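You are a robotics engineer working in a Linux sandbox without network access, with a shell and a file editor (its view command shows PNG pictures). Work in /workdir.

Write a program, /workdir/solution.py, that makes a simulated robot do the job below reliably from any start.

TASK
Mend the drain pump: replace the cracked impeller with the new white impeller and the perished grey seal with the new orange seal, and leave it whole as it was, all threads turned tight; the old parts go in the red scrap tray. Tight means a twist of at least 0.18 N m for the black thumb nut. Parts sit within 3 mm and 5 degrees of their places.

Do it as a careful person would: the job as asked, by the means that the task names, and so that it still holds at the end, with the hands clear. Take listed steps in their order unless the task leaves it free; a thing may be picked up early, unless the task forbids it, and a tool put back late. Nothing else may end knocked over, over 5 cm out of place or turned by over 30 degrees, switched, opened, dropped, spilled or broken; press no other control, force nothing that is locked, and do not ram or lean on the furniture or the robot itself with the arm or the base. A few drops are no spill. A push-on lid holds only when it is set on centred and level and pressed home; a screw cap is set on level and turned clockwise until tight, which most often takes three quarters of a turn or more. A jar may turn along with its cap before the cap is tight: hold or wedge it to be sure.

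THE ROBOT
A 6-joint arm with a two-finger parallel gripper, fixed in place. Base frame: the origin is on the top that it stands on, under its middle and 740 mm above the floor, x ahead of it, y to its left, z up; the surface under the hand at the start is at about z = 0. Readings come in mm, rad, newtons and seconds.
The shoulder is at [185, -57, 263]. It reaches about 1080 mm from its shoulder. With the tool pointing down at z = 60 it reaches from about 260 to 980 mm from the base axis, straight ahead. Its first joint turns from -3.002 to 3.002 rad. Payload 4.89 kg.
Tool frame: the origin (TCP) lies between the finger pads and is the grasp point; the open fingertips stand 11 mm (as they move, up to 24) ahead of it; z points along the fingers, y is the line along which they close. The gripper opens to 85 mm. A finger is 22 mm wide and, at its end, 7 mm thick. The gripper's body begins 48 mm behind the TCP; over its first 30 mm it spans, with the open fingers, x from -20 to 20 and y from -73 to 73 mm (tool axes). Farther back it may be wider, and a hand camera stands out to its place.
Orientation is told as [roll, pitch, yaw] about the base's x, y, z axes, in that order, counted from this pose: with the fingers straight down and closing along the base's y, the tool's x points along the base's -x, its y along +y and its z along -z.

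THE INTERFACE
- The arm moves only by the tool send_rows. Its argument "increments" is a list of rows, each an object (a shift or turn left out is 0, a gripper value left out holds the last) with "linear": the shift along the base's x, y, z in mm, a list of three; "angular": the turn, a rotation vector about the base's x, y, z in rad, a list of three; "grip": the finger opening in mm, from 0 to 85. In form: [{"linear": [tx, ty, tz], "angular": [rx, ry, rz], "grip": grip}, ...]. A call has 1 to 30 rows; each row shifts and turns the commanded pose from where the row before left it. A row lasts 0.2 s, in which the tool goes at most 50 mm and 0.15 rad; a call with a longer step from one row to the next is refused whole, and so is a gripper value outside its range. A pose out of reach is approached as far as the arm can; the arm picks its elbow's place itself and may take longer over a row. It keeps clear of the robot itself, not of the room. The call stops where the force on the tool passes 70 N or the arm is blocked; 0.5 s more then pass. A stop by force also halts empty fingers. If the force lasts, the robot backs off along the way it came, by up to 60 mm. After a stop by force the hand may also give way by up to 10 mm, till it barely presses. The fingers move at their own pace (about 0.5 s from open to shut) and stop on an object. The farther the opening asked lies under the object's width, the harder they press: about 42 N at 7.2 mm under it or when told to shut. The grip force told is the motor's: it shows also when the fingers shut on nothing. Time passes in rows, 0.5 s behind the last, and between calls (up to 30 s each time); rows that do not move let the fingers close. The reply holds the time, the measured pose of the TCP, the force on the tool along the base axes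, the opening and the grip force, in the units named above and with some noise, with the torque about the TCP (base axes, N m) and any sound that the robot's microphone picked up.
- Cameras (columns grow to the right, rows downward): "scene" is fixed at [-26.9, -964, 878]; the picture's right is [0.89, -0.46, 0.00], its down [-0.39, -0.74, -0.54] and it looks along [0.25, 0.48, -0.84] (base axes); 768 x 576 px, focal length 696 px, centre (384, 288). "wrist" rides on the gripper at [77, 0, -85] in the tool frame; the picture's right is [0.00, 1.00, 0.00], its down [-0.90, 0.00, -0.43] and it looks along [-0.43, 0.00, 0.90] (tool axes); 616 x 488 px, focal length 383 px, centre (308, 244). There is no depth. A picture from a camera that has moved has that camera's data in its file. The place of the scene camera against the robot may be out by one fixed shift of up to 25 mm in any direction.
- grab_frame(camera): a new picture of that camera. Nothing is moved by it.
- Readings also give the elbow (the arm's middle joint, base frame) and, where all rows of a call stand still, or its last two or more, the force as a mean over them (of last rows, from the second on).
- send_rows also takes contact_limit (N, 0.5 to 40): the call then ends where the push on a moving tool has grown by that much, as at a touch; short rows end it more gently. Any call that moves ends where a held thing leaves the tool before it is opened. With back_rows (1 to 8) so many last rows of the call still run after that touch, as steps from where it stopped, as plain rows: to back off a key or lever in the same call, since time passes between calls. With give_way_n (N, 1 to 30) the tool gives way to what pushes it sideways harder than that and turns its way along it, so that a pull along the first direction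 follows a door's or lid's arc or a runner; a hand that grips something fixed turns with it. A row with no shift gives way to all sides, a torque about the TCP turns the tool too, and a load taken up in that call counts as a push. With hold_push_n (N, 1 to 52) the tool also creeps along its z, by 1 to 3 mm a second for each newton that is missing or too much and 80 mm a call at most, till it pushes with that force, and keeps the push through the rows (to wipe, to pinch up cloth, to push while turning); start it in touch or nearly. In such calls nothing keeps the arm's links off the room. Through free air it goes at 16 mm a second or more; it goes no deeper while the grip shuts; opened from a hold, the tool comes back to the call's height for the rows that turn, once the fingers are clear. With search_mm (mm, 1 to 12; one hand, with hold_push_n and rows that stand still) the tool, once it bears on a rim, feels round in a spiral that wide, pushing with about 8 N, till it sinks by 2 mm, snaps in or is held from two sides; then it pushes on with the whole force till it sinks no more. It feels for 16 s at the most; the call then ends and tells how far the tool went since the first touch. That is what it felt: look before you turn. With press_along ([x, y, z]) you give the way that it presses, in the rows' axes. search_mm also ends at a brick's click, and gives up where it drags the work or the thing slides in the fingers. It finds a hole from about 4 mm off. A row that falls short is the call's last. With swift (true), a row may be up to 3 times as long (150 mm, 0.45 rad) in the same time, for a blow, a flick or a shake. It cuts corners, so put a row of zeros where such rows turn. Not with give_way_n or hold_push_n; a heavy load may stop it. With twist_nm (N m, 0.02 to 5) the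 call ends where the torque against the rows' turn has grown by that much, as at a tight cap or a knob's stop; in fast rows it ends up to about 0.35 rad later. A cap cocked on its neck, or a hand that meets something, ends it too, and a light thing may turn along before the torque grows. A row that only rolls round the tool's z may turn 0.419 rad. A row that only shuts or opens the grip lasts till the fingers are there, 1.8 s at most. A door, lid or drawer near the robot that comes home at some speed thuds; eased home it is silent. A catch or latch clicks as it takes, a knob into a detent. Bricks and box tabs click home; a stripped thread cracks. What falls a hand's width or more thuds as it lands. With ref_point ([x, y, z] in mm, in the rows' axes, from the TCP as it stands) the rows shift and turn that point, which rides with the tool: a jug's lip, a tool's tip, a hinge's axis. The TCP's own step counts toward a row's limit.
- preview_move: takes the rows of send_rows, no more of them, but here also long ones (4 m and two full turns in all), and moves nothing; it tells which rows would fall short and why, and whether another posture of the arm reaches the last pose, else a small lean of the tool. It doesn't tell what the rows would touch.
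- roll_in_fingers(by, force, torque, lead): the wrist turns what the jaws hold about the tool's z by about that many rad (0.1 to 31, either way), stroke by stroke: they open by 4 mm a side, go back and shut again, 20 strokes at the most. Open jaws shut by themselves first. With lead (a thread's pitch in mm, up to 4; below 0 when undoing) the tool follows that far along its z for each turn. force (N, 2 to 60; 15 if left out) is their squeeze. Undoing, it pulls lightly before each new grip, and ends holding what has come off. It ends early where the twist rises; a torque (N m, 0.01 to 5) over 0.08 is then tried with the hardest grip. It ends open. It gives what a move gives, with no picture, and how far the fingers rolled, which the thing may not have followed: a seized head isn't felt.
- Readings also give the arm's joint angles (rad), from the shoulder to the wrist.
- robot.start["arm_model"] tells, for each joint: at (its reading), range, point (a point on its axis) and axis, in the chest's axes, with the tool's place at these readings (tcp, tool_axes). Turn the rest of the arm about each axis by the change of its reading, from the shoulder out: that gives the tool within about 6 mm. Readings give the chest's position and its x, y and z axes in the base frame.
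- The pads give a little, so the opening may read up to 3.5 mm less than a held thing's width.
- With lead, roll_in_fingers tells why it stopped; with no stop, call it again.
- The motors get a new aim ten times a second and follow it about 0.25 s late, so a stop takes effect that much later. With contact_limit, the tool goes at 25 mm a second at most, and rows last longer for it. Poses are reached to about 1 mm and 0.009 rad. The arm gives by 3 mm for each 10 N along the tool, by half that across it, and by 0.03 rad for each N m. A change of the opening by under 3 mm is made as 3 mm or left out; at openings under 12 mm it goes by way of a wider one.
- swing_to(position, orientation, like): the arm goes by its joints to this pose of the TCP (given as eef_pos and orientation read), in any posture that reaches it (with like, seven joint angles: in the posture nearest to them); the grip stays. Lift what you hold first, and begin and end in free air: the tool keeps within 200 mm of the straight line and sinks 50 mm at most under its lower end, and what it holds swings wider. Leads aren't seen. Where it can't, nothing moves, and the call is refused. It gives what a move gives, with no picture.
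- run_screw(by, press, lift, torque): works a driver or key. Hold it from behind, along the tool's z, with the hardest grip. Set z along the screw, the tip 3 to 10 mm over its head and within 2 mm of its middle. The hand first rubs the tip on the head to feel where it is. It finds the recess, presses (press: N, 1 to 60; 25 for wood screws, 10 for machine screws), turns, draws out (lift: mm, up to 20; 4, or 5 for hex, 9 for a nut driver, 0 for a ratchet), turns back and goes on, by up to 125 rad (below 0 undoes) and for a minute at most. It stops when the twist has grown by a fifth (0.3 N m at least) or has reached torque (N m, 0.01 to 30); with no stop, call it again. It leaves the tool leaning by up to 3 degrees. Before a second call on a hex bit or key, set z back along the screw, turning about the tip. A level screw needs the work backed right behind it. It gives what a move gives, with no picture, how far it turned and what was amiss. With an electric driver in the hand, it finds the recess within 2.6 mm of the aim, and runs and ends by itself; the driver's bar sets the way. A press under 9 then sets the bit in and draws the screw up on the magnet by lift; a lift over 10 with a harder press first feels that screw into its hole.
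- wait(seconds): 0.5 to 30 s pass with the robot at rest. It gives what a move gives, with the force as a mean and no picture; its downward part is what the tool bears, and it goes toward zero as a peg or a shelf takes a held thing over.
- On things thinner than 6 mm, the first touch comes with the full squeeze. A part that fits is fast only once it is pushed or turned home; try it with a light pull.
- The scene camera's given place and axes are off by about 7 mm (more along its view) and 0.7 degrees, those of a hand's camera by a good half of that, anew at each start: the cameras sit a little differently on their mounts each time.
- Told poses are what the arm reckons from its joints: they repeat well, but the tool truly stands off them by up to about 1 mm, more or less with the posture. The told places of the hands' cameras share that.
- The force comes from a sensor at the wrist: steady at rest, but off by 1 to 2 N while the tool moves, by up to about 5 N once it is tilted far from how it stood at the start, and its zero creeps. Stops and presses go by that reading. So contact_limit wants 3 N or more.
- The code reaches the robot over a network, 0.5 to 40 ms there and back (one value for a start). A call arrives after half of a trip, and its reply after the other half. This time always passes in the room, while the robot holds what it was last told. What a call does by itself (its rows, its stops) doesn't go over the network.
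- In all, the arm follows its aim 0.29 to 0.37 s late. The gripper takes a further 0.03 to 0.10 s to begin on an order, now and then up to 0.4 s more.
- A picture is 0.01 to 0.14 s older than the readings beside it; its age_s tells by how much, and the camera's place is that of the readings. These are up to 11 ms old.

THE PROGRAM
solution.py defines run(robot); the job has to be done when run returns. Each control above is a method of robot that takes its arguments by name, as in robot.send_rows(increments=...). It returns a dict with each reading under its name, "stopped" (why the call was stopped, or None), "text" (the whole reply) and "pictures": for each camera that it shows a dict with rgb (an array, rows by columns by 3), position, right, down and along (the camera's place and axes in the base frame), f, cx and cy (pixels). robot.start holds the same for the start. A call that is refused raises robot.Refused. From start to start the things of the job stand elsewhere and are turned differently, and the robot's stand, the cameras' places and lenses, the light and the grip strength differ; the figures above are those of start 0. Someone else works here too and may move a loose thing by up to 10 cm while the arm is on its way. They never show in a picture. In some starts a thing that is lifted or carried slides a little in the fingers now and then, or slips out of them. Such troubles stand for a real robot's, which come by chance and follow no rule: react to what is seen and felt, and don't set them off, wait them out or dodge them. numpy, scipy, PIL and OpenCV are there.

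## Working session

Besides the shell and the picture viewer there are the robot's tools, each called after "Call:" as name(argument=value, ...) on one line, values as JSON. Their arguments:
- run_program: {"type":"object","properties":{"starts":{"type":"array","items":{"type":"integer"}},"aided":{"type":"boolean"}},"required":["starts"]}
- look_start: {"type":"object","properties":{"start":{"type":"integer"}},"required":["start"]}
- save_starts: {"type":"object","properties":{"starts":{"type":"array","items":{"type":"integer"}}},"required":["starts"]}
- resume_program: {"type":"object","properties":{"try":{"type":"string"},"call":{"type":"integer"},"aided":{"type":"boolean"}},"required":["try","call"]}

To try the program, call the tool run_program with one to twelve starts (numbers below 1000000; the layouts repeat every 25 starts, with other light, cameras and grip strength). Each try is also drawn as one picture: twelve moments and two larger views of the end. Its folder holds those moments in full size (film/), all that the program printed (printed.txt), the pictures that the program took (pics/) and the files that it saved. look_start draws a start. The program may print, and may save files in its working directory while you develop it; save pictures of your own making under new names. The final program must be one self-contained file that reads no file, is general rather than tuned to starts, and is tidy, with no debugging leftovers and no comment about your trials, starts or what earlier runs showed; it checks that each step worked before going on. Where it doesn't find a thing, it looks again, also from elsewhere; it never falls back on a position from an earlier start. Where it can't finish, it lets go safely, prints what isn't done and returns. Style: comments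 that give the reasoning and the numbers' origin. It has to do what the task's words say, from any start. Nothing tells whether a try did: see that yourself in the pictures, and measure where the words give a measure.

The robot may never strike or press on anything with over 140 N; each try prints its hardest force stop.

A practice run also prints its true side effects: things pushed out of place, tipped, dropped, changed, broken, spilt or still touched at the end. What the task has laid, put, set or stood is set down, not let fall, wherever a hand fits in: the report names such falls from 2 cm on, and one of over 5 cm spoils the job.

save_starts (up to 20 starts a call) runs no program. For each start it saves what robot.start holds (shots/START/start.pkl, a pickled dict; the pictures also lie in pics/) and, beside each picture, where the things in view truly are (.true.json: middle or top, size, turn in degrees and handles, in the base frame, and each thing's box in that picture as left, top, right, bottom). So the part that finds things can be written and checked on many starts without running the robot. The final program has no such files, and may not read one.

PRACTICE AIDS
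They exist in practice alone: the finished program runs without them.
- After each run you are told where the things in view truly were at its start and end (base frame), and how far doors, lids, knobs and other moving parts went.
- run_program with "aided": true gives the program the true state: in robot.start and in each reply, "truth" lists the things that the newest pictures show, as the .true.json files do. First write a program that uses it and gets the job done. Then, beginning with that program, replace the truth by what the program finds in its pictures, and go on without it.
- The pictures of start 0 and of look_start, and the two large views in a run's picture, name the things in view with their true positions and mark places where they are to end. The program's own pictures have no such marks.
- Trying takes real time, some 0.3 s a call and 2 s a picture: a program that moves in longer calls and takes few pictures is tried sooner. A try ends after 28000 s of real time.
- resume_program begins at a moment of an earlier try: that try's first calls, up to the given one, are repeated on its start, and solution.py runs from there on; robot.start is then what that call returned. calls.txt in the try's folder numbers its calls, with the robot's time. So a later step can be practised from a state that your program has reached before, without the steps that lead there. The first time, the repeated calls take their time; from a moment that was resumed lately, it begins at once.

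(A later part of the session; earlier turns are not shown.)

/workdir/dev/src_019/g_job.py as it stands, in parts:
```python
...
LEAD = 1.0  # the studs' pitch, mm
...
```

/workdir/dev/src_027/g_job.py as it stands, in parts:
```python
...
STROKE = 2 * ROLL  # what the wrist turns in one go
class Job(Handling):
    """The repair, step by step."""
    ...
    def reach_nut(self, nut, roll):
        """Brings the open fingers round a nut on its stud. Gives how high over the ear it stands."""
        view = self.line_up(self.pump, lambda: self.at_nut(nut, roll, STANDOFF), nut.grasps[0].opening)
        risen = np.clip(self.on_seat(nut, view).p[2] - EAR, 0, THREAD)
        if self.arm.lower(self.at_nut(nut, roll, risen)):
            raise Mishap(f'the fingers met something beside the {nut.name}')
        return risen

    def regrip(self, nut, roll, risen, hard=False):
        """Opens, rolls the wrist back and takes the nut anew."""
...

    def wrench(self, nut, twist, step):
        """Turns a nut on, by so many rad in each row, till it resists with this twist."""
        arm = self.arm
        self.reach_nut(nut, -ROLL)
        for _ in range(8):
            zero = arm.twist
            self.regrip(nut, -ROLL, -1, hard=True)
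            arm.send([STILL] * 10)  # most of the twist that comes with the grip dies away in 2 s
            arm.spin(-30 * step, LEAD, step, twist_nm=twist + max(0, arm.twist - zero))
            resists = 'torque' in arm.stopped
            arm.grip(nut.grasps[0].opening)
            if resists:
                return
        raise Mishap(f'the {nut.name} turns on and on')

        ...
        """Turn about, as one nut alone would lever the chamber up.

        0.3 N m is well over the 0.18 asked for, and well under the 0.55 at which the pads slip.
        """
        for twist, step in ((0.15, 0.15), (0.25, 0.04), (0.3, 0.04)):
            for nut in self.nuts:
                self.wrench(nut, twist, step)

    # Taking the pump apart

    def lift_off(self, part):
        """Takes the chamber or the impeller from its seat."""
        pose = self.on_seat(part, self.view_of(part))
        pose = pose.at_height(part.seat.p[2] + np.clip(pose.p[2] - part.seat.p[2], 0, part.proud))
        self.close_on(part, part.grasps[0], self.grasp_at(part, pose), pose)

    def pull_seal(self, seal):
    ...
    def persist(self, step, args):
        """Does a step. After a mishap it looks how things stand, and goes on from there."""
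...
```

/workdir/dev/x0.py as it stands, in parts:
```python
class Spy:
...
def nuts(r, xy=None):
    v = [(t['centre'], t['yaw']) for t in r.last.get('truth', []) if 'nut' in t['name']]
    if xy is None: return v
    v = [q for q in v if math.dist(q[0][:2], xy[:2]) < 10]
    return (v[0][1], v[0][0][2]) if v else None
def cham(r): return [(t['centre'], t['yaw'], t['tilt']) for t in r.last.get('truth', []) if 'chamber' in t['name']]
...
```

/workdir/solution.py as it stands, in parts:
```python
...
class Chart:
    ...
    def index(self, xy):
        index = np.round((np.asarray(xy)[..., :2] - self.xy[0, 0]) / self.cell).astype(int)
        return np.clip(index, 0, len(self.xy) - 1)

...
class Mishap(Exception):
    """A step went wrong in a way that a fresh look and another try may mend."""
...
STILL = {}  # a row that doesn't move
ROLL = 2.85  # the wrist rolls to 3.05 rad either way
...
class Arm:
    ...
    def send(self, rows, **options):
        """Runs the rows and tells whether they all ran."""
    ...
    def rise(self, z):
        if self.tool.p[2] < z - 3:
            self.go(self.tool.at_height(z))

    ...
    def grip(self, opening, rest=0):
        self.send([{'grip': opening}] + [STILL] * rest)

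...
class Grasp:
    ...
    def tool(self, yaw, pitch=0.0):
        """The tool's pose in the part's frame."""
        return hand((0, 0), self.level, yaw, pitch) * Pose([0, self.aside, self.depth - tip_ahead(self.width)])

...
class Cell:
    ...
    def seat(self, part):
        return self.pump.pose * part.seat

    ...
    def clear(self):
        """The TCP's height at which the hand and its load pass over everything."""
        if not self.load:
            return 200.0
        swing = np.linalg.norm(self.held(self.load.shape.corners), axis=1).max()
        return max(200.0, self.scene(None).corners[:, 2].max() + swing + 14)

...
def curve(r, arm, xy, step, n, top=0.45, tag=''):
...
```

```bash
cd /workdir; cat src/f_cell.py
```

```text
class Lost(Mishap):
    """A sign that a thing isn't where it was thought to be."""

    def __init__(self, thing, sign="the picture doesn't show the"):
        super().__init__(f'{sign} {thing.name}')
        self.thing = thing


class Unfinished(Exception):
    """The job can't go on."""


AROUND = np.arange(12) * PI / 6


class Grasp:
    """A way to hold a part, which is this wide there.

    The pads pinch it within span of this level over its origin, so far aside from its axis, and
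    their tips reach this deep past the pinch.
    """

    def __init__(self, width, opening, level, span, depth, aside=0.0, yaws=AROUND):
        self.width, self.opening, self.level, self.span = width, opening, level, span
        self.depth, self.aside, self.yaws = depth, aside, yaws

    def tool(self, yaw, pitch=0.0):
        """The tool's pose in the part's frame."""
        return hand((0, 0), self.level, yaw, pitch) * Pose([0, self.aside, self.depth - tip_ahead(self.width)])

    def bite(self, held):
        """How far the pinch lies inside the pads' edges, with the part at this pose in the tool's frame."""
        x, _, z = held(np.outer(self.level + np.linspace(-1, 1, 5) * self.span, UP)).T
        return np.minimum(11 - np.abs(x), tip_ahead(self.width) - z).max()


class Thing(Kind):
    """One thing of the job. It is fitted with the first of its grasps; others serve when it has tipped.

    where is 'pump', 'hand', 'loose' or 'tray'. Before it is pressed or screwed home it stands proud of its seat.
    """

    def __init__(self, name, kind, grasps=(), seat=None, proud=0.0, where='loose'):
        super().__init__(*kind)
        self.name, self.grasps, self.seat, self.proud, self.where = name, grasps, seat, proud, where
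        self.pose = None
        # The share of its edges that it must show; a large thing meets few by chance.
        self.enough = 0.45 if self.radius > 60 else 0.6


def make_nut(name, x):
    return Thing(name, (NUT, is_dark, (25, 25), 15, 18), [Grasp(26.3, 38, 12, 4, 6)], Pose([x, 0, EAR]), THREAD, 'pump')


def make_wheel(name, colour, where):
    """An impeller is held by its hub, the fingertips just over the vanes, or else across its disc."""
    yaws = np.arange(8) * PI / 4
    grasps = [Grasp(14.8, 26, 19.5, 3, 5, yaws=yaws[::2]), Grasp(38.0, 50, 1, 0, 6, yaws=yaws)]
    kind = (IMPELLER, colour, (34, 34), 6, 24.7, PI / 2, HUB)
    return Thing(name, kind, grasps, Pose([0, 0, IMPELLER_SEAT]), 1.5, where)


def make_ring(name, colour, where):
    """A seal is held by its wall, as it squashes when held across."""
    grasps = [Grasp(6.7, 16, 9, 2.5, 3.2, aside=24.3)]
    return Thing(name, (SEAL, colour, (54, 54), 10, 12), grasps, Pose([0, 0, FLANGE]), 8, where)


def make_cover(name):
    """The chamber is held by its inlet, best so that the camera sees both ears, or else by its skirt."""
    grasps = [Grasp(30.7, 45, 62, 6, 8, yaws=(PI / 2, -PI / 2)), Grasp(30.7, 45, 62, 6, 8), Grasp(66.2, 82, 20, 15, 8)]
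    return Thing(name, (CHAMBER, is_grey, (100, 60), 40, 70, 2 * PI, POT), grasps, Pose([0, 0, FLANGE]), 0, 'pump')


SEEN = 0.55  # the pump shows 0.7 of its edges and more; other things seldom match half of them
ROUND_THE_WRIST = (-2.35, -0.8, 0.8, 2.35)


class Cell:
    """Keeps track of where everything is, and finds what isn't where it was."""

    def __init__(self, robot):
        self.robot, self.arm = robot, Arm(robot)
        self.fault, self.gains, self.ground = np.zeros(6), None, None
        self.load = self.grasp = self.held = None  # what the hand carries, how, and its pose in the tool's frame
        self.pump = Thing('pump', (MOTOR, is_blue, (170, 120), 23, 145, 2 * PI))
        self.tray = Thing('scrap tray', (TRAY, is_red, (150, 120), 25, 28, PI))
        self.nuts = [make_nut('first thumb nut', STUD_X), make_nut('second thumb nut', -STUD_X)]
        self.chamber = make_cover('chamber')
        self.old_impeller = make_wheel('cracked impeller', is_stained, 'pump')
        self.new_impeller = make_wheel('new impeller', is_pale, 'loose')
        self.old_seal = make_ring('perished seal', is_dull, 'pump')
        self.new_seal = make_ring('new seal', is_orange, 'loose')
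        self.parts = self.nuts + [self.chamber, self.old_impeller, self.new_impeller, self.old_seal, self.new_seal]
        self.pump.shape = self.pump_with()

    # What is where

    def pump_with(self, but=None):
        shape = MOTOR
        for part in self.parts:
            covered = self.chamber.where == 'pump' and part not in self.nuts + [self.chamber]
            if part.where == 'pump' and part is not but and not covered:
                shape = shape.plus(part.shape, part.seat)
        return shape

    def record(self, part, where, pose=None):
        part.where, part.pose = where, pose
        self.load = part if where == 'hand' else None
        self.arm.carrying = where == 'hand'
        self.pump.shape = self.pump_with()

    def seat(self, part):
        return self.pump.pose * part.seat

    def bodies(self, but):
        """The shapes and poses of all that stands about."""
        loose = [(t.shape, t.pose) for t in [self.tray] + self.parts if t is not but and t.pose]
        return [(self.pump_with(but), self.pump.pose)] + loose

    def scene(self, but):
        scene = Shape()
        for shape, pose in self.bodies(but):
            scene = scene.plus(shape, pose)
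        return scene

    def clear(self):
        """The TCP's height at which the hand and its load pass over everything."""
        if not self.load:
            return 200.0
        swing = np.linalg.norm(self.held(self.load.shape.corners), axis=1).max()
        return max(200.0, self.scene(None).corners[:, 2].max() + swing + 14)

    # Pictures

    def look(self):
        picture = self.robot.grab_frame(camera='wrist')['pictures']['wrist']
        if self.gains is None:
            self.gains = white_balance(picture['rgb'])
        view = View(picture, self.arm.tool, self.arm.opening, self.fault, self.gains)
        if not self.load:
            return view
        self.check_load(view)
        return view.behind(self.load.shape, view.tool * self.held)

    def check_load(self, view):
        """Finds how the load sits now. It can slide along the pads, swing between them and roll on them."""
        near, part, pivot = view.from_tool(), self.load, Pose([0, 0, tip_ahead(self.arm.opening) - 4])

        def fitted(guess, freedom, reaches):
            held, share = part.turned_in(near, fit([near], part.core, guess, freedom, reaches=reaches)[0])
            return evidence([near], part.shape, held), share, held

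        fits = [fitted(self.held, (1, 0.5, 0, 0, 0, 0), (3, 2, 2, 1.5))]
        steady = fits[0][1] > 0.6  # most edges still lie as they did, so a wide swing is unlikely
        tries = [slide(near, part.core, pivot.moved([0, 0, down, 0, swing, 0]) * pivot.inverse() * self.held, 7)
                 for down in (-3, 0, 3, 6, 9) for swing in ([0] if steady else np.arange(-4, 5) * 0.1)]
        for _, guess in sorted(tries, key=lambda t: -t[0])[:4]:
            merit, share, held = fitted(guess, (2, 1, 2, 0.02, 0.05, 0), (6, 4, 3, 2, 2, 1.5))
            # A freer fit meets up to 4 in 100 edges more by chance.
            fits.append((merit - 0.045 - 0.5 * steady * (self.held.inverse() * held).tilt, share, held))
        _, share, held = max(fits, key=lambda f: f[0])
        if share > 0.4:
            self.held = held

    def from_above(self, xy, height):
        """Pictures straight down on a place, with the hand on each side of the camera in turn."""
        out = np.asarray(xy)[:2] - self.arm.hub
        xy = self.arm.hub + unit(out) * np.clip(np.linalg.norm(out), 430, 720)
        for roll in sorted(ROUND_THE_WRIST, reverse=self.arm.roll > 0):
            eye = self.arm.rolled(xy, height, roll, self.arm.mount.tilt)
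            self.arm.travel(eye * Pose(-self.arm.mount.p), LEAFLET, None if self.load else 85)
            yield self.look()

    def from_around(self, xy):
        """Close pictures of a place, from four sides and two heights."""
        for roll in sorted(ROUND_THE_WRIST, reverse=self.arm.roll > 0):
            self.arm.travel(self.arm.rolled(xy, 255 if abs(roll) > PI / 2 else 215, roll), self.clear(), 0)
            yield self.look()

    # Finding things

    def places(self):
        """Where the pump may stand: by the fixed camera, else anywhere in front of the robot."""
        picture = self.robot.grab_frame(camera='scene')['pictures']['scene']
        yield from board_guesses(View(picture, gains=white_balance(picture['rgb'])), self.arm.hub)
        for bearing in (0, -0.7, -1.4, 0.7, 1.4):
            yield self.arm.hub + 560 * np.array([math.cos(bearing), math.sin(bearing)])

    def find_pump(self):
        """Gives the pump's pose, and pictures from right over it that all bear it out."""
        shape = self.pump.shape
        for place in self.places():
            for view in self.from_above(place, 580):
                ground = Ground([view], place, self.arm.hub)
                found = sightings([view], self.pump, ground.chart, ground.room > 0, lambda xy: 0.0)
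                if found and found[0][0] > SEEN:
                    high = list(self.from_above(found[0][1].p, 580))
                    fits = [fit([v], shape, slide(v, shape, found[0][1], 30, (-0.03, 0, 0.03))[1]) for v in high]
                    if min(share for _, share in fits) > SEEN + 0.05:
                        return upright(np.mean([pose.p for pose, _ in fits], 0), 0, fits[0][0].yaw), high
        raise Unfinished('the pump is nowhere to be seen')

    def calibrate(self):
        """Finds how the wrist camera truly sits, from views of the pump from all sides and two heights."""
        (pose, high), shape = self.find_pump(), self.pump.shape
        views = high + list(self.from_around(pose.p))
        # The camera's place is told to about 4 mm and 0.4 degrees.
        trust, matches = np.array([6, 6, 6, 0.015, 0.015, 0.015]), []
        for view in views:
            points, pixels, normals = view.outline(shape, slide(view, shape, pose, 20, (-0.03, 0, 0.03))[1])
            matches.append((view, points, pixels, normals, np.ones(len(points))))
        pose, fault = solve(matches, pose, (20, 20, 0, 0, 0, 0.1), self.fault, trust)
        for view in views:
            view.fault = fault
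        pose, _ = fit(views, shape, pose, trust=trust, reaches=(6, 5, 4, 3, 3, 2, 2, 1.5))
        # The pump may have been moved between two of the pictures.
        if min(agreement(view, shape, pose) for view in views) < SEEN:
            raise Mishap("the pictures of the pump don't agree")
        self.pump.pose, self.fault = pose, views[0].fault
        self.ground = Ground(high, pose.p, self.arm.hub)
        for thing in (self.tray, self.new_seal, self.new_impeller):
            if not self.spot(thing, high):
                self.search(thing)

    def spot(self, thing, views):
        """Looks for an upright thing all over these views, save where others are known to be."""
        chart = self.ground.chart
        allowed = self.ground.room > 0
        for other in [self.pump, self.tray] + self.parts:
            if other is not thing and other.pose:
                allowed = allowed & (chart.away(other.pose.p) > 0.5 * other.size[1])
        height = (lambda xy: 0.0) if thing is self.pump else self.ground.height
        found = sightings(views, thing, chart, allowed, height)
        if found and found[0][0] > thing.enough:
            thing.pose = found[0][1]
            return True
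        return False

    def search(self, thing):
        """Looks from above: round the pump, then on all sides of it."""
        middle = self.pump.pose.p
        for place, height in [(middle, 580)] + [(middle + 200 * out, 460) for out in compass(4)]:
            for view in self.from_above(place, height):
                if self.spot(thing, [view]):
                    return
        raise Unfinished(f'the {thing.name} is nowhere to be seen')

    def survey(self):
        """Checks from above whether anything has been moved."""
        views = list(self.from_above(self.pump.pose.p, 520))
        for thing in [self.pump, self.tray] + self.parts:
            if thing.where == 'loose' and thing.pose and thing.pose.tilt < 0.05:
                if not any(self.follow(thing, view) for view in views):
                    self.spot(thing, views)

    def boxes(self, part, xy, scene):
        """Where round a place a part may lie, the nearest first: on the ground, and on what stands there."""
        steps = [np.array([x, y]) for x in range(-2, 3) for y in range(-2, 3) if abs(x * y) < 4]
        for step in sorted(steps, key=np.linalg.norm):
            middle = xy + step * BOX[:2]
            if self.ground.chart.at(self.ground.room, middle) > -BOX[0] / 2:
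                near = np.linalg.norm(scene.corners[:, :2] - middle, axis=1) < BOX[0]
                for z in np.arange(BOARD, scene.corners[near, 2].max(initial=BOARD) + 1, BOX[2]):
                    yield np.r_[middle, z + part.top / 2 + 4]

    def can_lie(self, part, pose, scene):
        """A part can't be off the work top, be sunk into it or into other things, nor be where its twin is."""
        corners, middle = pose(part.shape.corners), part.middle(pose)
        twins = [other.middle(other.pose or self.seat(other)) for other in self.parts
                 if other.shape is part.shape and other is not part]
        return (self.ground.chart.at(self.ground.room, middle) > -10
                and np.all(corners[:, 2] > self.ground.height(corners, -8) - 3) and scene.gaps(corners).min() > -4
                and all(np.linalg.norm(twin - middle) > 10 for twin in twins))

    def hunt(self, part, xy):
        """Searches round a place. What it finds far out or faintly, it looks at again from right there."""
        scene = self.scene(part)
        for _ in range(2):
            views = [view.behind(scene) for view in self.from_around(xy)]
            hunt = Hunt(views, part, lambda pose: self.can_lie(part, pose, scene))
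            pose = hunt.through(self.boxes(part, xy, scene))
            if not pose or (hunt.merit > 0.55 and np.linalg.norm(part.middle(pose)[:2] - xy) < 60):
                break
            xy = part.middle(pose)[:2]
        return pose

    def locate(self, part):
        """Finds a part that has fallen or been moved, however it lies: near where it was, then farther off."""
        chart, was = self.ground.chart, part.pose or self.seat(part)
        reach = chart.away(self.arm.hub)
        barred = (self.ground.room < 0) | (self.ground.free < 20) | (reach < 300) | (reach > 820)
        for station in chart.peaks(-chart.away(was.p) - 1e4 * barred, -800, 200, 16):
            pose = self.hunt(part, station)
            if pose:
                return self.found(part, pose, was)
        raise Unfinished(f'the {part.name} is nowhere to be seen')

    def found(self, part, pose, was):
        """Records where a part turned up."""
        middle, axis = part.middle(pose), pose.R[:, 2]
        if not part.period:
            # A seal is the same either way up. A round part is best gripped along its level diameter.
            axis = -axis if part.shape is SEAL and axis[2] < 0 else axis
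            axes = turn(math.atan2(axis[1], axis[0]) * UP) @ turn([0, math.acos(np.clip(axis[2], -1, 1)), 0])
            pose = Pose(middle, axes).ahead(-part.top / 2)
        if np.linalg.norm(middle - part.middle(was)) < 3 and axis @ was.R[:, 2] > 0.99:
            part.enough -= 0.1  # it was there after all, and shows few of its edges in this place
        stands = pose.tilt * part.radius < 2.5  # as near as the pictures tell
        if stands:
            z, floor = middle[2] - part.top / 2, self.ground.height(middle)
            pose = upright(middle, floor if abs(z - floor) < 2.5 else z, pose.yaw)
        off_seat = pose.p - self.seat(part).p
        in_tray = np.all(np.abs(self.tray.pose.inverse()(middle)) < (70, 55, 22))
        if stands and math.hypot(*off_seat[:2]) < 3 and -4 < off_seat[2] < part.proud + 3:
            self.record(part, 'pump')
        else:
            self.record(part, 'tray' if in_tray and part.where == 'tray' else 'loose', pose)

    def follow(self, thing, view):
        """Corrects a thing's pose by a view. Tells whether it is still near where it was."""
        if thing is not self.pump:
            view = view.behind(self.scene(thing))
        pose, share = fit([view], thing.shape, thing.pose)
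        if share < 0.7:
            turns = np.array([0, -4, 4]) / thing.radius if thing.period else (0.0,)
            other, better = fit([view], thing.shape, slide(view, thing.shape, thing.pose, 12, turns)[1])
            if better > share:
                pose, share = other, better
        if share > thing.enough:
            thing.pose = pose
        return share > thing.enough

    def on_seat(self, part, view):
        """A part's pose on or just over its seat, as a close view shows it."""
        view, seat = view.behind(self.pump_with(part), self.pump.pose), self.seat(part)
        freedom = (1, 1, 2, 0.03, 0.03, 0) if part.shape is SEAL else (0.3, 0.3, 2, 0, 0, 0)
        fits = [fit([view], part.core, seat.raised(up), freedom) for up in np.arange(0, part.proud + 2, 3)]
        pose, share = part.turned_in(view, max(fits, key=lambda f: f[1])[0])
        if share < part.enough - 0.1:
            raise Lost(part)
        return pose

    def line_up(self, thing, goal, opening=None):
        """Brings the hand to goal(), which depends on where the thing is, till a picture confirms it."""
        for _ in range(5):
            self.arm.travel(goal(), self.clear(), opening)
            view = self.look()
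            if not self.follow(thing, view):
                raise Lost(thing)
            if np.linalg.norm(goal().p - self.arm.tool.p) < 6 and self.arm.tool.angle_to(goal()) < 0.1:
                return view
        raise Mishap(f"the hand doesn't get to the {thing.name}")
```

```bash
cd /workdir; ls runs | tail -20; grep -n "tighten" runs/027_start46/log.txt; awk '/> tighten/{f=1} f' runs/027_start46/log.txt | cut -c1-220 | head -120
```

```text
026_start43
026_start44
027_start45
027_start46
027_start48
027_start49
027_start50
027_start51
027_start52
027_start53
027_start54
027_start55
027_start56
027_start57
028_start25
029_start25
030_start0
030_start1
030_start2
030_start3
1236: 493  790.9 w1386 > tighten 
 493  790.9 w1386 > tighten 
 493  790.9 w1386  > wrench first thumb nut 0.15 0.15
 493  790.9 w1386   > reach_nut first thumb nut -2.85
 493  790.9 w1386    > line_up pump 38
 494  792.1 w1387     . 3r [329.7, -359.5, 200.6] [0.002, 0.003, 2.206] F[0.0, -0.1, -0.1] Tz-0.02 g37.6/0 j2.85   
 495  798.8 w1393     . 30r [326.7, -437.9, 199.9] [-0.002, -0.002, 0.035] F[0.2, 0.2, 0.0] Tz-0.01 g37.6/0 j-1.32   
 496  801.8 w1396     . 12r [323.1, -468.3, 199.8] [0.002, -0.003, 1.539] F[0.6, 0.0, 0.0] Tz0.00 g37.6/0 j-2.85   
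 497  803.1 w1397     . 2r [323.4, -466.3, 182.7] [-0.002, 0.009, 1.538] F[0.4, -0.2, 0.4] Tz0.01 g37.6/0 j-2.85  {'contact_limit': 10} 
 498  803.1 w1398     . picture wrist
 498  803.1 w1398     > follow pump View
 498  803.1 w1398      = fit (View) Shape <326.8 -413.5 0.0 y-1.635 l0.000> -> (<326.6 -413.1 0.0 y-1.636 l0.000>, 0.84)
 498  803.1 w1398     < follow True
 498  803.1 w1398    < line_up View
 498  803.1 w1398    > on_seat first thumb nut View
 498  803.1 w1398     = fit (View) Shape <323.1 -467.0 117.0 y-1.636 l0.000> (0.30, 0.30, 2, 0, 0, 0) -> (<322.8 -468.1 118.6 y-1.636 l0.000>, 0.77)
 498  803.1 w1398     = fit (View) Shape <323.1 -467.0 120.0 y-1.636 l0.000> (0.30, 0.30, 2, 0, 0, 0) -> (<323.0 -466.4 118.7 y-1.636 l0.000>, 0.46)
 498  803.1 w1398     = fit (View) Shape <323.1 -467.0 123.0 y-1.636 l0.000> (0.30, 0.30, 2, 0, 0, 0) -> (<322.8 -467.2 120.9 y-1.636 l0.000>, 0.50)
 498  803.1 w1398    < on_seat <322.8 -468.1 118.6 y-1.636 l0.000>
 498  803.1 w1398    > lower <323.1 -467.0 148.6 y1.539 l0.000>v
 499  805.3 w1400     . 7r [323.5, -467.2, 156.9] [0.001, -0.005, 1.547] F[0.3, -0.5, 0.3] Tz0.00 g37.6/0 j-2.86  {'contact_limit': 5.0} 
 500  806.3 w1401     . 2r [323.4, -467.4, 151.3] [-0.007, 0.0, 1.536] F[0.1, -0.3, 0.5] Tz0.01 g37.6/0 j-2.85  {'contact_limit': 5.0} 
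 501  807.3 w1401     . 2r [322.8, -466.9, 148.6] [0.005, 0.003, 1.536] F[0.2, -0.5, 0.0] Tz0.01 g37.6/0 j-2.84  {'contact_limit': 5.0} 
 501  807.3 w1401    < lower False
 501  807.3 w1401   < reach_nut 1.56
 501  807.3 w1401   > regrip first thumb nut -2.85 -1
 502  808.1 w1402    . 1r [322.8, -467.1, 145.4] [0.002, -0.005, 1.545] F[-0.1, 0.1, 0.5] Tz0.01 g37.6/0 j-2.85   
 503  808.9 w1403    . 1r [322.7, -466.9, 146.5] [-0.002, 0.007, 1.536] F[0.0, -0.2, 0.1] Tz0.00 g37.6/0 j-2.85   
 504  809.9 w1406    . 1r [322.7, -466.9, 146.6] [-0.002, 0.007, 1.536] F[-0.3, -0.07, 0.72] Tz-0.01 g26.8/43 j-2.85   
 505  812.5 w1416   . 10r [322.7, -466.9, 146.6] [-0.002, 0.007, 1.536] F[-0.48, -0.14, 0.81] Tz0.00 g26.8/42 j-2.85   
 506  819.0 w1442   . 30r [322.6, -467.2, 145.9] [0.0, 0.001, -2.667] F[-0.4, -0.9, -0.3] Tz-0.16 g26.8/43 j1.35 in row 29: the torque grew by the amount asked; the  {'twist_nm': 0.15} 
 507  820.0 w1444   . 1r [322.6, -467.2, 145.9] [-0.002, 0.002, -2.655] F[-0.03, -0.11, 0.12] Tz-0.01 g37.6/0 j1.34   
 507  820.0 w1444  > wrench second thumb nut 0.15 0.15
 507  820.0 w1444   > reach_nut second thumb nut -2.85
 507  820.0 w1444    > line_up pump 38
 508  821.3 w1445     . 3r [322.5, -467.1, 200.7] [-0.002, 0.002, -2.655] F[0.1, -0.5, 0.0] Tz-0.02 g37.6/0 j1.34   
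 509  827.9 w1450     . 30r [330.1, -363.0, 200.5] [0.0, 0.0, 1.484] F[0.3, -0.7, 0.1] Tz0.01 g37.6/0 j-2.72   
 510  828.9 w1452     . 2r [329.9, -359.2, 200.3] [0.0, 0.0, 1.616] F[0.4, -0.3, 0.3] Tz-0.01 g37.6/0 j-2.85   
 511  830.2 w1453     . 2r [329.9, -359.2, 182.1] [0.0, -0.002, 1.625] F[0.0, -0.7, 0.0] Tz0.01 g37.6/0 j-2.85  {'contact_limit': 10} 
 512  830.2 w1453     . picture wrist
 512  830.2 w1453     > follow pump View
 512  830.2 w1453      = fit (View) Shape <326.6 -413.1 0.0 y-1.636 l0.000> -> (<326.7 -413.7 0.0 y-1.633 l0.000>, 0.73)
 512  830.2 w1453     < follow True
 512  830.2 w1453    < line_up View
 512  830.2 w1453    > on_seat second thumb nut View
 512  830.2 w1453     = fit (View) Shape <330.0 -359.8 117.0 y-1.633 l0.000> (0.30, 0.30, 2, 0, 0, 0) -> (<329.9 -359.9 118.2 y-1.633 l0.000>, 0.80)
 512  830.2 w1453     = fit (View) Shape <330.0 -359.8 120.0 y-1.633 l0.000> (0.30, 0.30, 2, 0, 0, 0) -> (<329.9 -359.9 118.2 y-1.633 l0.000>, 0.78)
 512  830.2 w1453     = fit (View) Shape <330.0 -359.8 123.0 y-1.633 l0.000> (0.30, 0.30, 2, 0, 0, 0) -> (<329.9 -359.7 121.8 y-1.633 l0.000>, 0.44)
 512  830.2 w1453    < on_seat <329.9 -359.9 118.2 y-1.633 l0.000>
 512  830.2 w1453    > lower <330.0 -359.8 148.2 y1.620 l0.000>v
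 513  832.4 w1455     . 7r [330.1, -360.5, 156.7] [0.004, 0.002, 1.62] F[0.0, 0.0, 0.4] Tz0.01 g37.6/0 j-2.85  {'contact_limit': 5.0} 
 514  833.4 w1456     . 2r [330.5, -359.6, 151.3] [0.0, -0.002, 1.616] F[0.0, 0.0, 0.4] Tz0.01 g37.6/0 j-2.85  {'contact_limit': 5.0} 
 515  834.6 w1457     . 3r [329.2, -360.0, 148.4] [0.0, -0.002, 1.625] F[0.1, -0.2, 0.0] Tz0.00 g37.6/0 j-2.86  {'contact_limit': 5.0} 
 515  834.6 w1457    < lower False
 515  834.6 w1457   < reach_nut 1.16
 515  834.6 w1457   > regrip second thumb nut -2.85 -1
 516  835.4 w1458    . 1r [330.8, -359.9, 146.0] [-0.007, 0.004, 1.616] F[0.1, 0.1, 0.0] Tz0.00 g37.6/0 j-2.85   
 517  836.2 w1459    . 1r [329.9, -359.4, 146.0] [0.005, 0.007, 1.625] F[0.1, 0.1, 0.2] Tz0.01 g37.6/0 j-2.85   
 518  837.2 w1463    . 1r [329.6, -359.4, 146.0] [0.002, 0.0, 1.625] F[-0.6, 0.09, 0.34] Tz0.03 g26.8/43 j-2.85   
 519  839.9 w1472   . 10r [329.6, -359.4, 146.0] [0.002, 0.0, 1.625] F[-1.23, 0.3, 0.2] Tz0.02 g26.8/43 j-2.85   
 520  847.6 w1503   . 30r [329.6, -359.6, 145.5] [0.0, 0.0, -1.59] F[0.0, 0.5, 1.9] Tz-0.17 g26.8/42 j0.36 in row 22: the torque grew by the amount asked; the  {'twist_nm': 0.16999999999999998} 
 521  848.6 w1505   . 1r [329.7, -359.5, 145.3] [0.0, 0.0, -1.588] F[0.44, -0.06, -0.09] Tz0.00 g38.4/0 j0.36   
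 521  848.6 w1505  > wrench first thumb nut 0.25 0.04
 521  848.6 w1505   > reach_nut first thumb nut -2.85
 521  848.6 w1505    > line_up pump 38
 522  849.8 w1506     . 3r [329.6, -359.3, 200.4] [0.0, 0.0, -1.588] F[-0.2, -0.4, -0.6] Tz-0.01 g38.4/0 j0.36   
 523  855.2 w1511     . 24r [323.6, -467.7, 199.7] [-0.004, 0.0, 1.545] F[0.4, 0.1, -0.1] Tz0.00 g38.4/0 j-2.85   
 524  856.5 w1512     . 2r [323.5, -467.8, 182.3] [0.005, -0.005, 1.534] F[0.1, -0.2, 0.5] Tz0.01 g38.4/0 j-2.84  {'contact_limit': 10} 
 525  856.5 w1512     . picture wrist
 525  856.5 w1512     > follow pump View
 525  856.5 w1512      = fit (View) Shape <326.7 -413.7 0.0 y-1.633 l0.000> -> (<326.8 -413.5 0.0 y-1.638 l0.000>, 0.79)
 525  856.5 w1512     < follow True
 525  856.5 w1512    < line_up View
 525  856.5 w1512    > on_seat first thumb nut View
 525  856.5 w1512     = fit (View) Shape <323.2 -467.4 117.0 y-1.638 l0.000> (0.30, 0.30, 2, 0, 0, 0) -> (<322.9 -468.4 118.8 y-1.638 l0.000>, 0.87)
 525  856.5 w1512     = fit (View) Shape <323.2 -467.4 120.0 y-1.638 l0.000> (0.30, 0.30, 2, 0, 0, 0) -> (<323.2 -466.7 117.2 y-1.638 l0.000>, 0.46)
 525  856.5 w1512     = fit (View) Shape <323.2 -467.4 123.0 y-1.638 l0.000> (0.30, 0.30, 2, 0, 0, 0) -> (<323.1 -467.3 120.8 y-1.638 l0.000>, 0.45)
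 525  856.5 w1512    < on_seat <322.9 -468.4 118.8 y-1.638 l0.000>
 525  856.5 w1512    > lower <323.2 -467.4 148.8 y1.539 l0.000>v
 526  858.7 w1515     . 7r [323.2, -467.6, 157.1] [0.001, 0.005, 1.543] F[-0.2, -0.3, -0.1] Tz0.01 g38.4/0 j-2.85  {'contact_limit': 5.0} 
 527  859.7 w1516     . 2r [322.9, -466.4, 152.3] [-0.004, -0.002, 1.534] F[0.0, 0.0, 0.2] Tz0.02 g38.4/0 j-2.85  {'contact_limit': 5.0} 
 528  860.9 w1517     . 3r [323.2, -467.4, 148.7] [0.002, 0.005, 1.543] F[0.5, -0.4, 0.0] Tz0.01 g38.4/0 j-2.85  {'contact_limit': 5.0} 
 528  860.9 w1517    < lower False
 528  860.9 w1517   < reach_nut 1.83
 528  860.9 w1517   > regrip first thumb nut -2.85 -1
 529  861.7 w1518    . 1r [323.5, -467.5, 145.5] [-0.003, -0.002, 1.543] F[-0.3, 0.1, 0.1] Tz0.01 g38.4/0 j-2.85   
 530  862.5 w1519    . 1r [323.4, -467.5, 145.5] [0.005, -0.005, 1.534] F[0.1, -0.3, 0.5] Tz0.01 g38.4/0 j-2.84   
 531  863.4 w1520    . 1r [323.5, -467.5, 146.8] [0.002, 0.005, 1.543] F[0.0, -0.3, -0.1] Tz0.00 g38.4/0 j-2.85   
 532  864.4 w1523    . 1r [322.9, -467.3, 146.9] [0.003, 0.007, 1.543] F[-1.78, -0.17, 0.64] Tz0.16 g26.8/43 j-2.85   
 533  867.0 w1532   . 10r [322.9, -467.3, 146.9] [0.003, 0.005, 1.545] F[-2.76, -0.26, 0.67] Tz0.02 g26.8/43 j-2.85   
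 534  867.9 w1537   . 30r [322.8, -467.4, 146.9] [0.002, 0.005, 1.529] F[0.2, -0.8, 0.1] Tz-0.26 g26.8/43 j-2.84 in row 2: the torque grew by the amount asked; the c {'twist_nm': 0.26} 
 535  868.9 w1539   . 1r [322.9, -467.3, 146.9] [0.002, 0.005, 1.537] F[0.13, -0.3, 0.11] Tz-0.01 g37.6/0 j-2.85   
 535  868.9 w1539  > wrench second thumb nut 0.25 0.04
 535  868.9 w1539   > reach_nut second thumb nut -2.85
 535  868.9 w1539    > line_up pump 38
 536  870.1 w1541     . 3r [322.9, -467.2, 201.1] [0.002, 0.005, 1.537] F[0.2, -0.3, -0.4] Tz-0.01 g37.6/0 j-2.85   
 537  871.5 w1542     . 4r [329.7, -359.6, 199.9] [0.003, 0.004, 1.626] F[0.4, -0.1, 0.2] Tz0.01 g37.6/0 j-2.85   
 538  872.9 w1544     . 2r [330.8, -359.6, 182.5] [0.0, -0.005, 1.618] F[-0.2, -0.3, -0.1] Tz0.02 g37.6/0 j-2.85  {'contact_limit': 10} 
 539  872.9 w1545     . picture wrist
 539  872.9 w1545     > follow pump View
 539  872.9 w1545      = fit (View) Shape <326.8 -413.5 0.0 y-1.638 l0.000> -> (<326.7 -413.5 0.0 y-1.633 l0.000>, 0.78)
 539  872.9 w1545     < follow True
 539  872.9 w1545    < line_up View
 539  872.9 w1545    > on_seat second thumb nut View
 539  872.9 w1545     = fit (View) Shape <330.0 -359.6 117.0 y-1.633 l0.000> (0.30, 0.30, 2, 0, 0, 0) -> (<329.9 -359.7 117.4 y-1.633 l0.000>, 0.86)
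 539  872.9 w1545     = fit (View) Shape <330.0 -359.6 120.0 y-1.633 l0.000> (0.30, 0.30, 2, 0, 0, 0) -> (<329.9 -359.7 117.4 y-1.633 l0.000>, 0.88)
 539  872.9 w1545     = fit (View) Shape <330.0 -359.6 123.0 y-1.633 l0.000> (0.30, 0.30, 2, 0, 0, 0) -> (<329.9 -359.4 120.7 y-1.633 l0.000>, 0.42)
 539  872.9 w1545    < on_seat <329.9 -359.7 117.4 y-1.633 l0.000>
 539  872.9 w1545    > lower <330.0 -359.6 147.4 y1.621 l0.000>v
 540  875.0 w1546     . 7r [330.0, -359.2, 155.5] [-0.002, 0.004, 1.625] F[0.1, -0.2, -0.1] Tz0.01 g37.6/0 j-2.85  {'contact_limit': 5.0} 
 541  876.0 w1547     . 2r [330.1, -360.6, 150.1] [0.005, -0.002, 1.618] F[0.2, -0.3, 0.3] Tz0.02 g37.6/0 j-2.85  {'contact_limit': 5.0} 
 542  877.0 w1548     . 2r [329.8, -359.1, 148.2] [-0.002, 0.003, 1.616] F[0.1, -0.1, 0.2] Tz0.00 g37.6/0 j-2.85  {'contact_limit': 5.0} 
 542  877.0 w1548    < lower False
 542  877.0 w1548   < reach_nut 0.43
 542  877.0 w1548   > regrip second thumb nut -2.85 -1
 543  877.8 w1549    . 1r [330.6, -359.9, 146.2] [-0.007, -0.003, 1.625] F[-0.1, -0.3, 0.3] Tz0.01 g37.6/0 j-2.86   
 544  878.6 w1549    . 1r [329.7, -359.0, 145.8] [0.005, -0.002, 1.625] F[0.3, -0.3, -0.2] Tz0.02 g37.6/0 j-2.85   
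 545  879.5 w1550    . 1r [330.1, -360.5, 145.7] [-0.003, 0.004, 1.616] F[0.3, 0.4, -0.1] Tz0.01 g37.6/0 j-2.85   
 546  880.5 w1554    . 1r [329.7, -360.5, 145.7] [-0.002, 0.004, 1.618] F[-1.34, -0.03, 0.33] Tz0.17 g26.4/43 j-2.85   
 547  883.1 w1565   . 10r [329.8, -360.5, 145.7] [0.0, 0.004, 1.618] F[-2.19, -0.21, 0.63] Tz0.07 g26.4/43 j-2.85   
 548  889.8 w1589   . 30r [329.4, -360.3, 145.9] [0.003, 0.007, 1.101] F[-0.5, -0.4, 0.3] Tz-0.11 g26.4/43 j-2.33 in row 14: the torque grew by the amount asked; the  {'twist_nm': 0.32} 
```

```bash
cd /workdir; python3 - <<'E'
import re
s=open('src/g_job.py').read()
a=s.index("    def wrench(self"); b=s.index("    # Taking the pump apart")
new='''    def snug(self, nut):
        """Turns a nut on till it begins to bear on the chamber's ear."""
        arm = self.arm
        self.reach_nut(nut, -ROLL)
        for _ in range(8):
            self.regrip(nut, -ROLL, -1, hard=True)
            arm.spin(-4.5, LEAD, 0.15, twist_nm=0.12)
            if 'torque' in arm.stopped:
                return arm.grip(nut.grasps[0].opening)
        raise Mishap(f'the {nut.name} turns on and on')

    def wrench(self, nut, twist):
        """Turns a nut on bit by bit, till it resists with this twist at rest. Gives how far the hand turned.

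        A stop by twist would not do here: a jerk can set it off, and the hand turns back after it.
        """
        arm, step, turned = self.arm, 0.08, 0.0
        self.reach_nut(nut, -ROLL)
        zero = arm.twist
        for _ in range(3):
            self.regrip(nut, -ROLL, -1, hard=True)
            for _ in range(int(STROKE / step)):
                arm.spin(-step, LEAD, step / 2)
                turned += step
                if arm.twist - zero > twist:
                    arm.grip(nut.grasps[0].opening)
                    return turned
        raise Mishap(f'the {nut.name} turns on and on')

    def tighten(self):
        """Turn about, as one nut alone would lever the chamber up."""
        for nut in self.nuts:
            self.snug(nut)
        for twist in (0.2, 0.33, 0.33):
            for nut in self.nuts:
                self.wrench(nut, twist)

'''
open('src/g_job.py','w').write(s[:a]+new+s[b:])
E
cat > dev/x3.py <<'E'
def run(robot):
    cv2.setNumThreads(1)
    r = Spy(robot); job = Job(r); arm = job.arm
    job.spot = lambda *a: True
    job.persist(job.calibrate, ())
    print('start', nuts(r), cham(r))
    spin = arm.spin; out = []
    def traced(*a, **k):
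        ok = spin(*a, **k); q = nuts(r, arm.tool.p)
        if arm.opening < 30: out.append('%d/%s:%.2f%s' % (math.degrees(arm.roll + ROLL), q and int(q[0]), arm.twist, '!' * (not ok)))
        return ok
    arm.spin = traced
    for name in ('snug', 'wrench'):
        def w(*a, f=getattr(job, name), name=name):
            v = f(*a); print(name, a[0].name, a[1:], ' '.join(out), '->', nuts(r), cham(r), flush=True); out.clear(); return v
        setattr(job, name, w)
    job.tighten()
    arm.spin = spin
    for i, nut in enumerate(job.nuts):
        xy = job.seat(nut).p
        job.reach_nut(nut, 0)
        job.regrip(nut, 0, -1, hard=True); arm.send([STILL] * 10); print('gripped', arm.twist, nuts(r, xy))
        curve(r, arm, xy, 0.09, 14, tag='%d back' % i)
        curve(r, arm, xy, -0.09, 32, top=0.33, tag='%d fwd' % i)
        arm.grip(38)
    arm.rise(220)
E
cat src/[a-g]_*.py dev/x0.py dev/x3.py > solution.py; grep -n "> insert\|> run_down\|> tighten" runs/027_start46/log.txt; cat runs/030_start0/printed.txt | cut -c1-700
```

```text
613: 237  394.6 w 651  > insert new seal 85.00
738: 286  461.5 w 765  > insert new impeller 104.00
885: 331  520.4 w 869  > insert chamber 115
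981: 366  575.9 w 956  > insert first thumb nut 131.00
1011: 377  592.1 w 983  > run_down first thumb nut
1112: 429  683.7 w1147  > insert second thumb nut 131.00
1165: 448  713.2 w1206  > run_down second thumb nut
1236: 493  790.9 w1386 > tighten 
zero 0.04 (-76.0, 126.0)
gripped -0.03 (-76.0, 126.0)
orig 0 back z 126.0 -71:-0.09 -66:-0.06 -61:-0.04 -56:-0.05 -51:-0.03 -45:-0.05 -40:-0.01 -35:-0.03 -30:-0.02 -25:-0.01 -19:-0.02 -14:-0.02 -9:-0.02 -4:-0.02 1:-0.04 6:-0.02 12:-0.02 17:-0.01 22:0.00 27:-0.03 [([233.0, -476.0, 110.0], -76.0, 0)]
orig 0 fwd z 126.0 22:0.03 17:0.02 12:0.04 7:0.02 2:0.04 -4:0.03 -9:0.03 -14:0.04 -19:0.04 -24:0.02 -29:0.03 -34:0.04 -39:0.05 -45:0.03 -50:0.06 -55:0.03 -60:0.09 -65:0.11 -70:0.09 -75:0.19 -79:0.21 -82:0.25 -82:0.19 -85:0.30 -89:0.40 -93:0.47 [([233.0, -476.0, 110.0], -76.0, 0)]
zero 0.0 (-76.0, 126.0)
gripped -0.02 (-76.0, 126.0)
orig 1 back z 126.0 -71:-0.01 -66:-0.03 -61:0.00 -56:-0.02 -51:-0.03 -45:-0.01 -40:-0.04 -35:0.00 -30:-0.02 -24:-0.01 -20:-0.01 -14:-0.02 -9:-0.01 -4:0.00 1:-0.01 7:-0.02 12:-0.03 17:-0.02 22:-0.02 27:-0.03 [([233.0, -476.0, 110.0], -76.0, 0)]
orig 1 fwd z 126.0 22:0.04 17:0.03 12:0.03 7:0.03 1:0.03 -4:0.05 -9:0.04 -14:0.02 -19:0.06 -24:0.03 -30:0.02 -35:0.02 -40:0.04 -45:0.03 -50:0.04 -55:0.05 -60:0.04 -66:0.03 -71:0.05 -76:0.03 -81:0.04 -86:0.04 -91:0.04 -96:0.03 -101:0.03 -107:0.04 -112:0.04 -117:0.04 -122:0.04 -127:0.03 -133:0.04 -138:0.02 [([233.0, -475.0, 111.0], -75.0, 1)]
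placed (61.0, 132.0)
run down (-98.0, 127.0)
bare fwd z 126.0 142:0.04 137:0.04 132:0.05 127:0.05 122:0.05 116:0.04 111:0.03 106:0.01 101:0.04 96:0.04 91:0.04 85:0.03 80:0.04 75:0.03 71:0.04 66:0.10 61:0.16 56:0.20 51:0.25 46:0.23 44:0.26 44:0.21 44:0.49 [([514.0, -201.0, 35.0], 0.0, 0)]
bare back z 126.0 48:-0.25 53:-0.20 58:-0.17 63:-0.10 69:-0.06 74:-0.01 79:0.00 84:-0.01 90:-0.01 95:-0.01 100:-0.02 105:-0.01 110:0.00 115:-0.01 121:-0.01 126:-0.03 131:-0.01 136:0.02 141:0.00 146:-0.01 [([514.0, -201.0, 35.0], 0.0, 0)]
```

Call:
resume_program(try="027_start46", call=493, aided=true)

```text
start 46: the program crashed; ended at 988 s after 146 calls; force stops 0; side effects: wp nut2 is still touched; picture: runs/031_start46/film.png
truly, at the start (base frame, mm): pump motor middle [325.0, -413.0, 70.0], turned -94.0 degrees; new orange seal middle [338.0, -198.0, 15.0], turned 42.0 degrees; grey pump chamber middle [312.0, -412.0, 110.0], turned -94.0 degrees; new white impeller middle [156.0, -445.0, 21.0], turned 16.0 degrees; black thumb nut middle [329.0, -359.0, 126.0], turned -94.0 degrees; black thumb nut middle [322.0, -467.0, 126.0], turned -94.0 degrees; tray top [255.0, -664.0, 13.0], turned -86.0 degrees; drain pump leaflet middle [573.0, -425.0, 133.0], turned -84.0 degrees
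truly, at the end (base frame, mm): pump motor middle [326.0, -413.0, 70.0], turned -94.0 degrees; new orange seal middle [326.0, -413.0, 81.0], turned 31.0 degrees; grey pump chamber middle [313.0, -412.0, 110.0], turned -94.0 degrees; new white impeller middle [326.0, -413.0, 100.0], turned -3.0 degrees; black thumb nut middle [329.0, -359.0, 126.0], turned 75.0 degrees; black thumb nut middle [322.0, -467.0, 126.0], turned 179.0 degrees; cracked impeller middle [258.0, -702.0, 25.0], turned -90.0 degrees; perished grey seal middle [254.0, -637.0, 19.0], turned -120.0 degrees; tray top [255.0, -664.0, 13.0], turned -86.0 degrees; pump repair board middle [292.0, -451.0, 5.0], turned -86.0 degrees; red scrap tray middle [255.0, -664.0, 23.0], turned -86.0 degrees; drain pump leaflet middle [573.0, -425.0, 133.0], turned -84.0 degrees
start [([329.0, -359.0, 127.0], -65.0), ([322.0, -467.0, 127.0], 53.0)] [([313.0, -412.0, 110.0], -94.0, 0)]
snug first thumb nut () 232/-180:-0.06! -> [([329.0, -359.0, 127.0], -65.0), ([322.0, -467.0, 126.0], -180.0)] [([313.0, -413.0, 110.0], -94.0, 0)]
snug second thumb nut () 161/133:-0.09! -> [([329.0, -359.0, 126.0], 133.0), ([322.0, -467.0, 126.0], -180.0)] [([313.0, -413.0, 110.0], -94.0, 0)]
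wrench first thumb nut (0.2,) 4/-180:0.27 -> [([329.0, -359.0, 126.0], 133.0), ([322.0, -467.0, 126.0], -180.0)] [([313.0, -413.0, 110.0], -94.0, 0)]
wrench second thumb nut (0.2,) 4/129:0.05 9/125:0.13 13/121:0.05 17/117:0.08 22/113:0.13 27/108:0.14 31/104:0.20 36/99:0.15 40/95:0.18 45/91:0.25 -> [([329.0, -359.0, 126.0], 91.0), ([322.0, -467.0, 126.0], -180.0)] [([313.0, -413.0, 110.0], -94.0, 0)]
wrench first thumb nut (0.33,) 4/-180:0.23 8/180:0.05 13/180:0.35 17/179:0.53 -> [([329.0, -359.0, 126.0], 91.0), ([322.0, -467.0, 126.0], 179.0)] [([313.0, -413.0, 110.0], -94.0, 0)]
wrench second thumb nut (0.33,) 3/88:0.31 8/84:0.27 12/79:0.40 -> [([329.0, -359.0, 126.0], 79.0), ([322.0, -467.0, 126.0], 179.0)] [([313.0, -413.0, 110.0], -94.0, 0)]
wrench first thumb nut (0.33,) 4/179:0.25 8/179:0.19 13/179:0.32 17/179:0.56 -> [([329.0, -359.0, 126.0], 79.0), ([322.0, -467.0, 126.0], 179.0)] [([313.0, -413.0, 110.0], -94.0, 0)]
wrench second thumb nut (0.33,) 3/75:0.44 -> [([329.0, -359.0, 126.0], 75.0), ([322.0, -467.0, 126.0], 179.0)] [([313.0, -412.0, 110.0], -94.0, 0)]
gripped -0.13 (179.0, 126.0)
Traceback (most recent call last):
  File "solution.py", line 1881, in run
    curve(r, arm, xy, 0.09, 14, tag='%d back' % i)
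    ^^^^^
NameError: name 'curve' is not defined
```

```bash
cd /workdir; python3 - <<'E'
s=open('dev/x2.py').read(); c=s[:s.index('def run(')]
t=open('dev/x3.py').read()
t=t.replace("    arm.spin = spin\n","    arm.spin = spin\n    arm.rise(200)\n    for _ in range(4): r.wait(seconds=30); print('waited', nuts(r))\n")
t=t.replace("        curve(r, arm, xy, 0.09, 14, tag='%d back' % i)\n","").replace("enumerate(job.nuts):\n        xy","enumerate(job.nuts[::-1]):\n        xy").replace("-0.09, 32, top=0.33","-0.03, 32, top=0.5")
open('dev/x3.py','w').write(c+t)
s=open('src/g_job.py').read()
s=s.replace('''        """Turn about, as one nut alone would lever the chamber up."""
        for nut in self.nuts:
            self.snug(nut)
        for twist in (0.2, 0.33, 0.33):
            for nut in self.nuts:
                self.wrench(nut, twist)
''','''        """Turn about, as one nut alone would lever the chamber up. At the end the first is tried once more.

        0.33 N m is well over the 0.18 asked for, and well under the 0.55 at which the pads slip.
        """
        for nut in self.nuts:
            self.snug(nut)
        for nut, twist in zip(itertools.cycle(self.nuts), (0.2, 0.2, 0.33, 0.33, 0.33)):
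            self.wrench(nut, twist)
''')
s=s.replace(" at rest. Gives how far the hand turned."," at rest.").replace("arm, step, turned = self.arm, 0.08, 0.0","arm, step = self.arm, 0.07  # the twist grows by about 0.05 N m in this angle").replace("                turned += step\n","").replace('''                    arm.grip(nut.grasps[0].opening)
                    return turned
''','''                    return arm.grip(nut.grasps[0].opening)
''')
open('src/g_job.py','w').write(s)
E
cat src/[a-g]_*.py dev/x0.py dev/x3.py > solution.py; grep -n "> tighten" runs/02[67]*/log.txt
```

```text
runs/026_start25/log.txt:1098: 499  775.0 w1906 > tighten 
runs/026_start32/log.txt:1089: 480  750.9 w1815 > tighten 
runs/026_start33/log.txt:1140: 535  758.1 w1883 > tighten 
runs/026_start34/log.txt:1112: 496  825.3 w2004 > tighten 
runs/026_start35/log.txt:1072: 477  780.9 w1884 > tighten 
runs/026_start36/log.txt:1453: 718  945.4 w2200 > tighten 
runs/026_start38/log.txt:1186: 512  796.7 w1949 > tighten 
runs/026_start39/log.txt:1151: 523  843.4 w2063 > tighten 
runs/026_start41/log.txt:1151: 506  837.3 w1975 > tighten 
runs/026_start42/log.txt:1078: 474  769.9 w1903 > tighten 
runs/026_start43/log.txt:1080: 484  797.6 w1945 > tighten 
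runs/026_start44/log.txt:1079: 475  768.4 w1895 > tighten 
runs/027_start45/log.txt:1183: 475  799.1 w1402 > tighten 
runs/027_start46/log.txt:1236: 493  790.9 w1386 > tighten 
runs/027_start48/log.txt:1209: 487  839.8 w1473 > tighten 
runs/027_start49/log.txt:1242: 508  787.6 w1407 > tighten 
runs/027_start50/log.txt:1185: 478  791.5 w1335 > tighten 
runs/027_start51/log.txt:1218: 486  781.3 w1305 > tighten 
runs/027_start52/log.txt:1158: 461  778.1 w1354 > tighten 
runs/027_start53/log.txt:1198: 484  815.2 w1407 > tighten 
runs/027_start54/log.txt:1189: 487  776.4 w1381 > tighten 
runs/027_start55/log.txt:1209: 496  789.2 w1368 > tighten 
runs/027_start56/log.txt:1241: 499  815.7 w1414 > tighten 
runs/027_start57/log.txt:1190: 474  772.6 w1325 > tighten 
```

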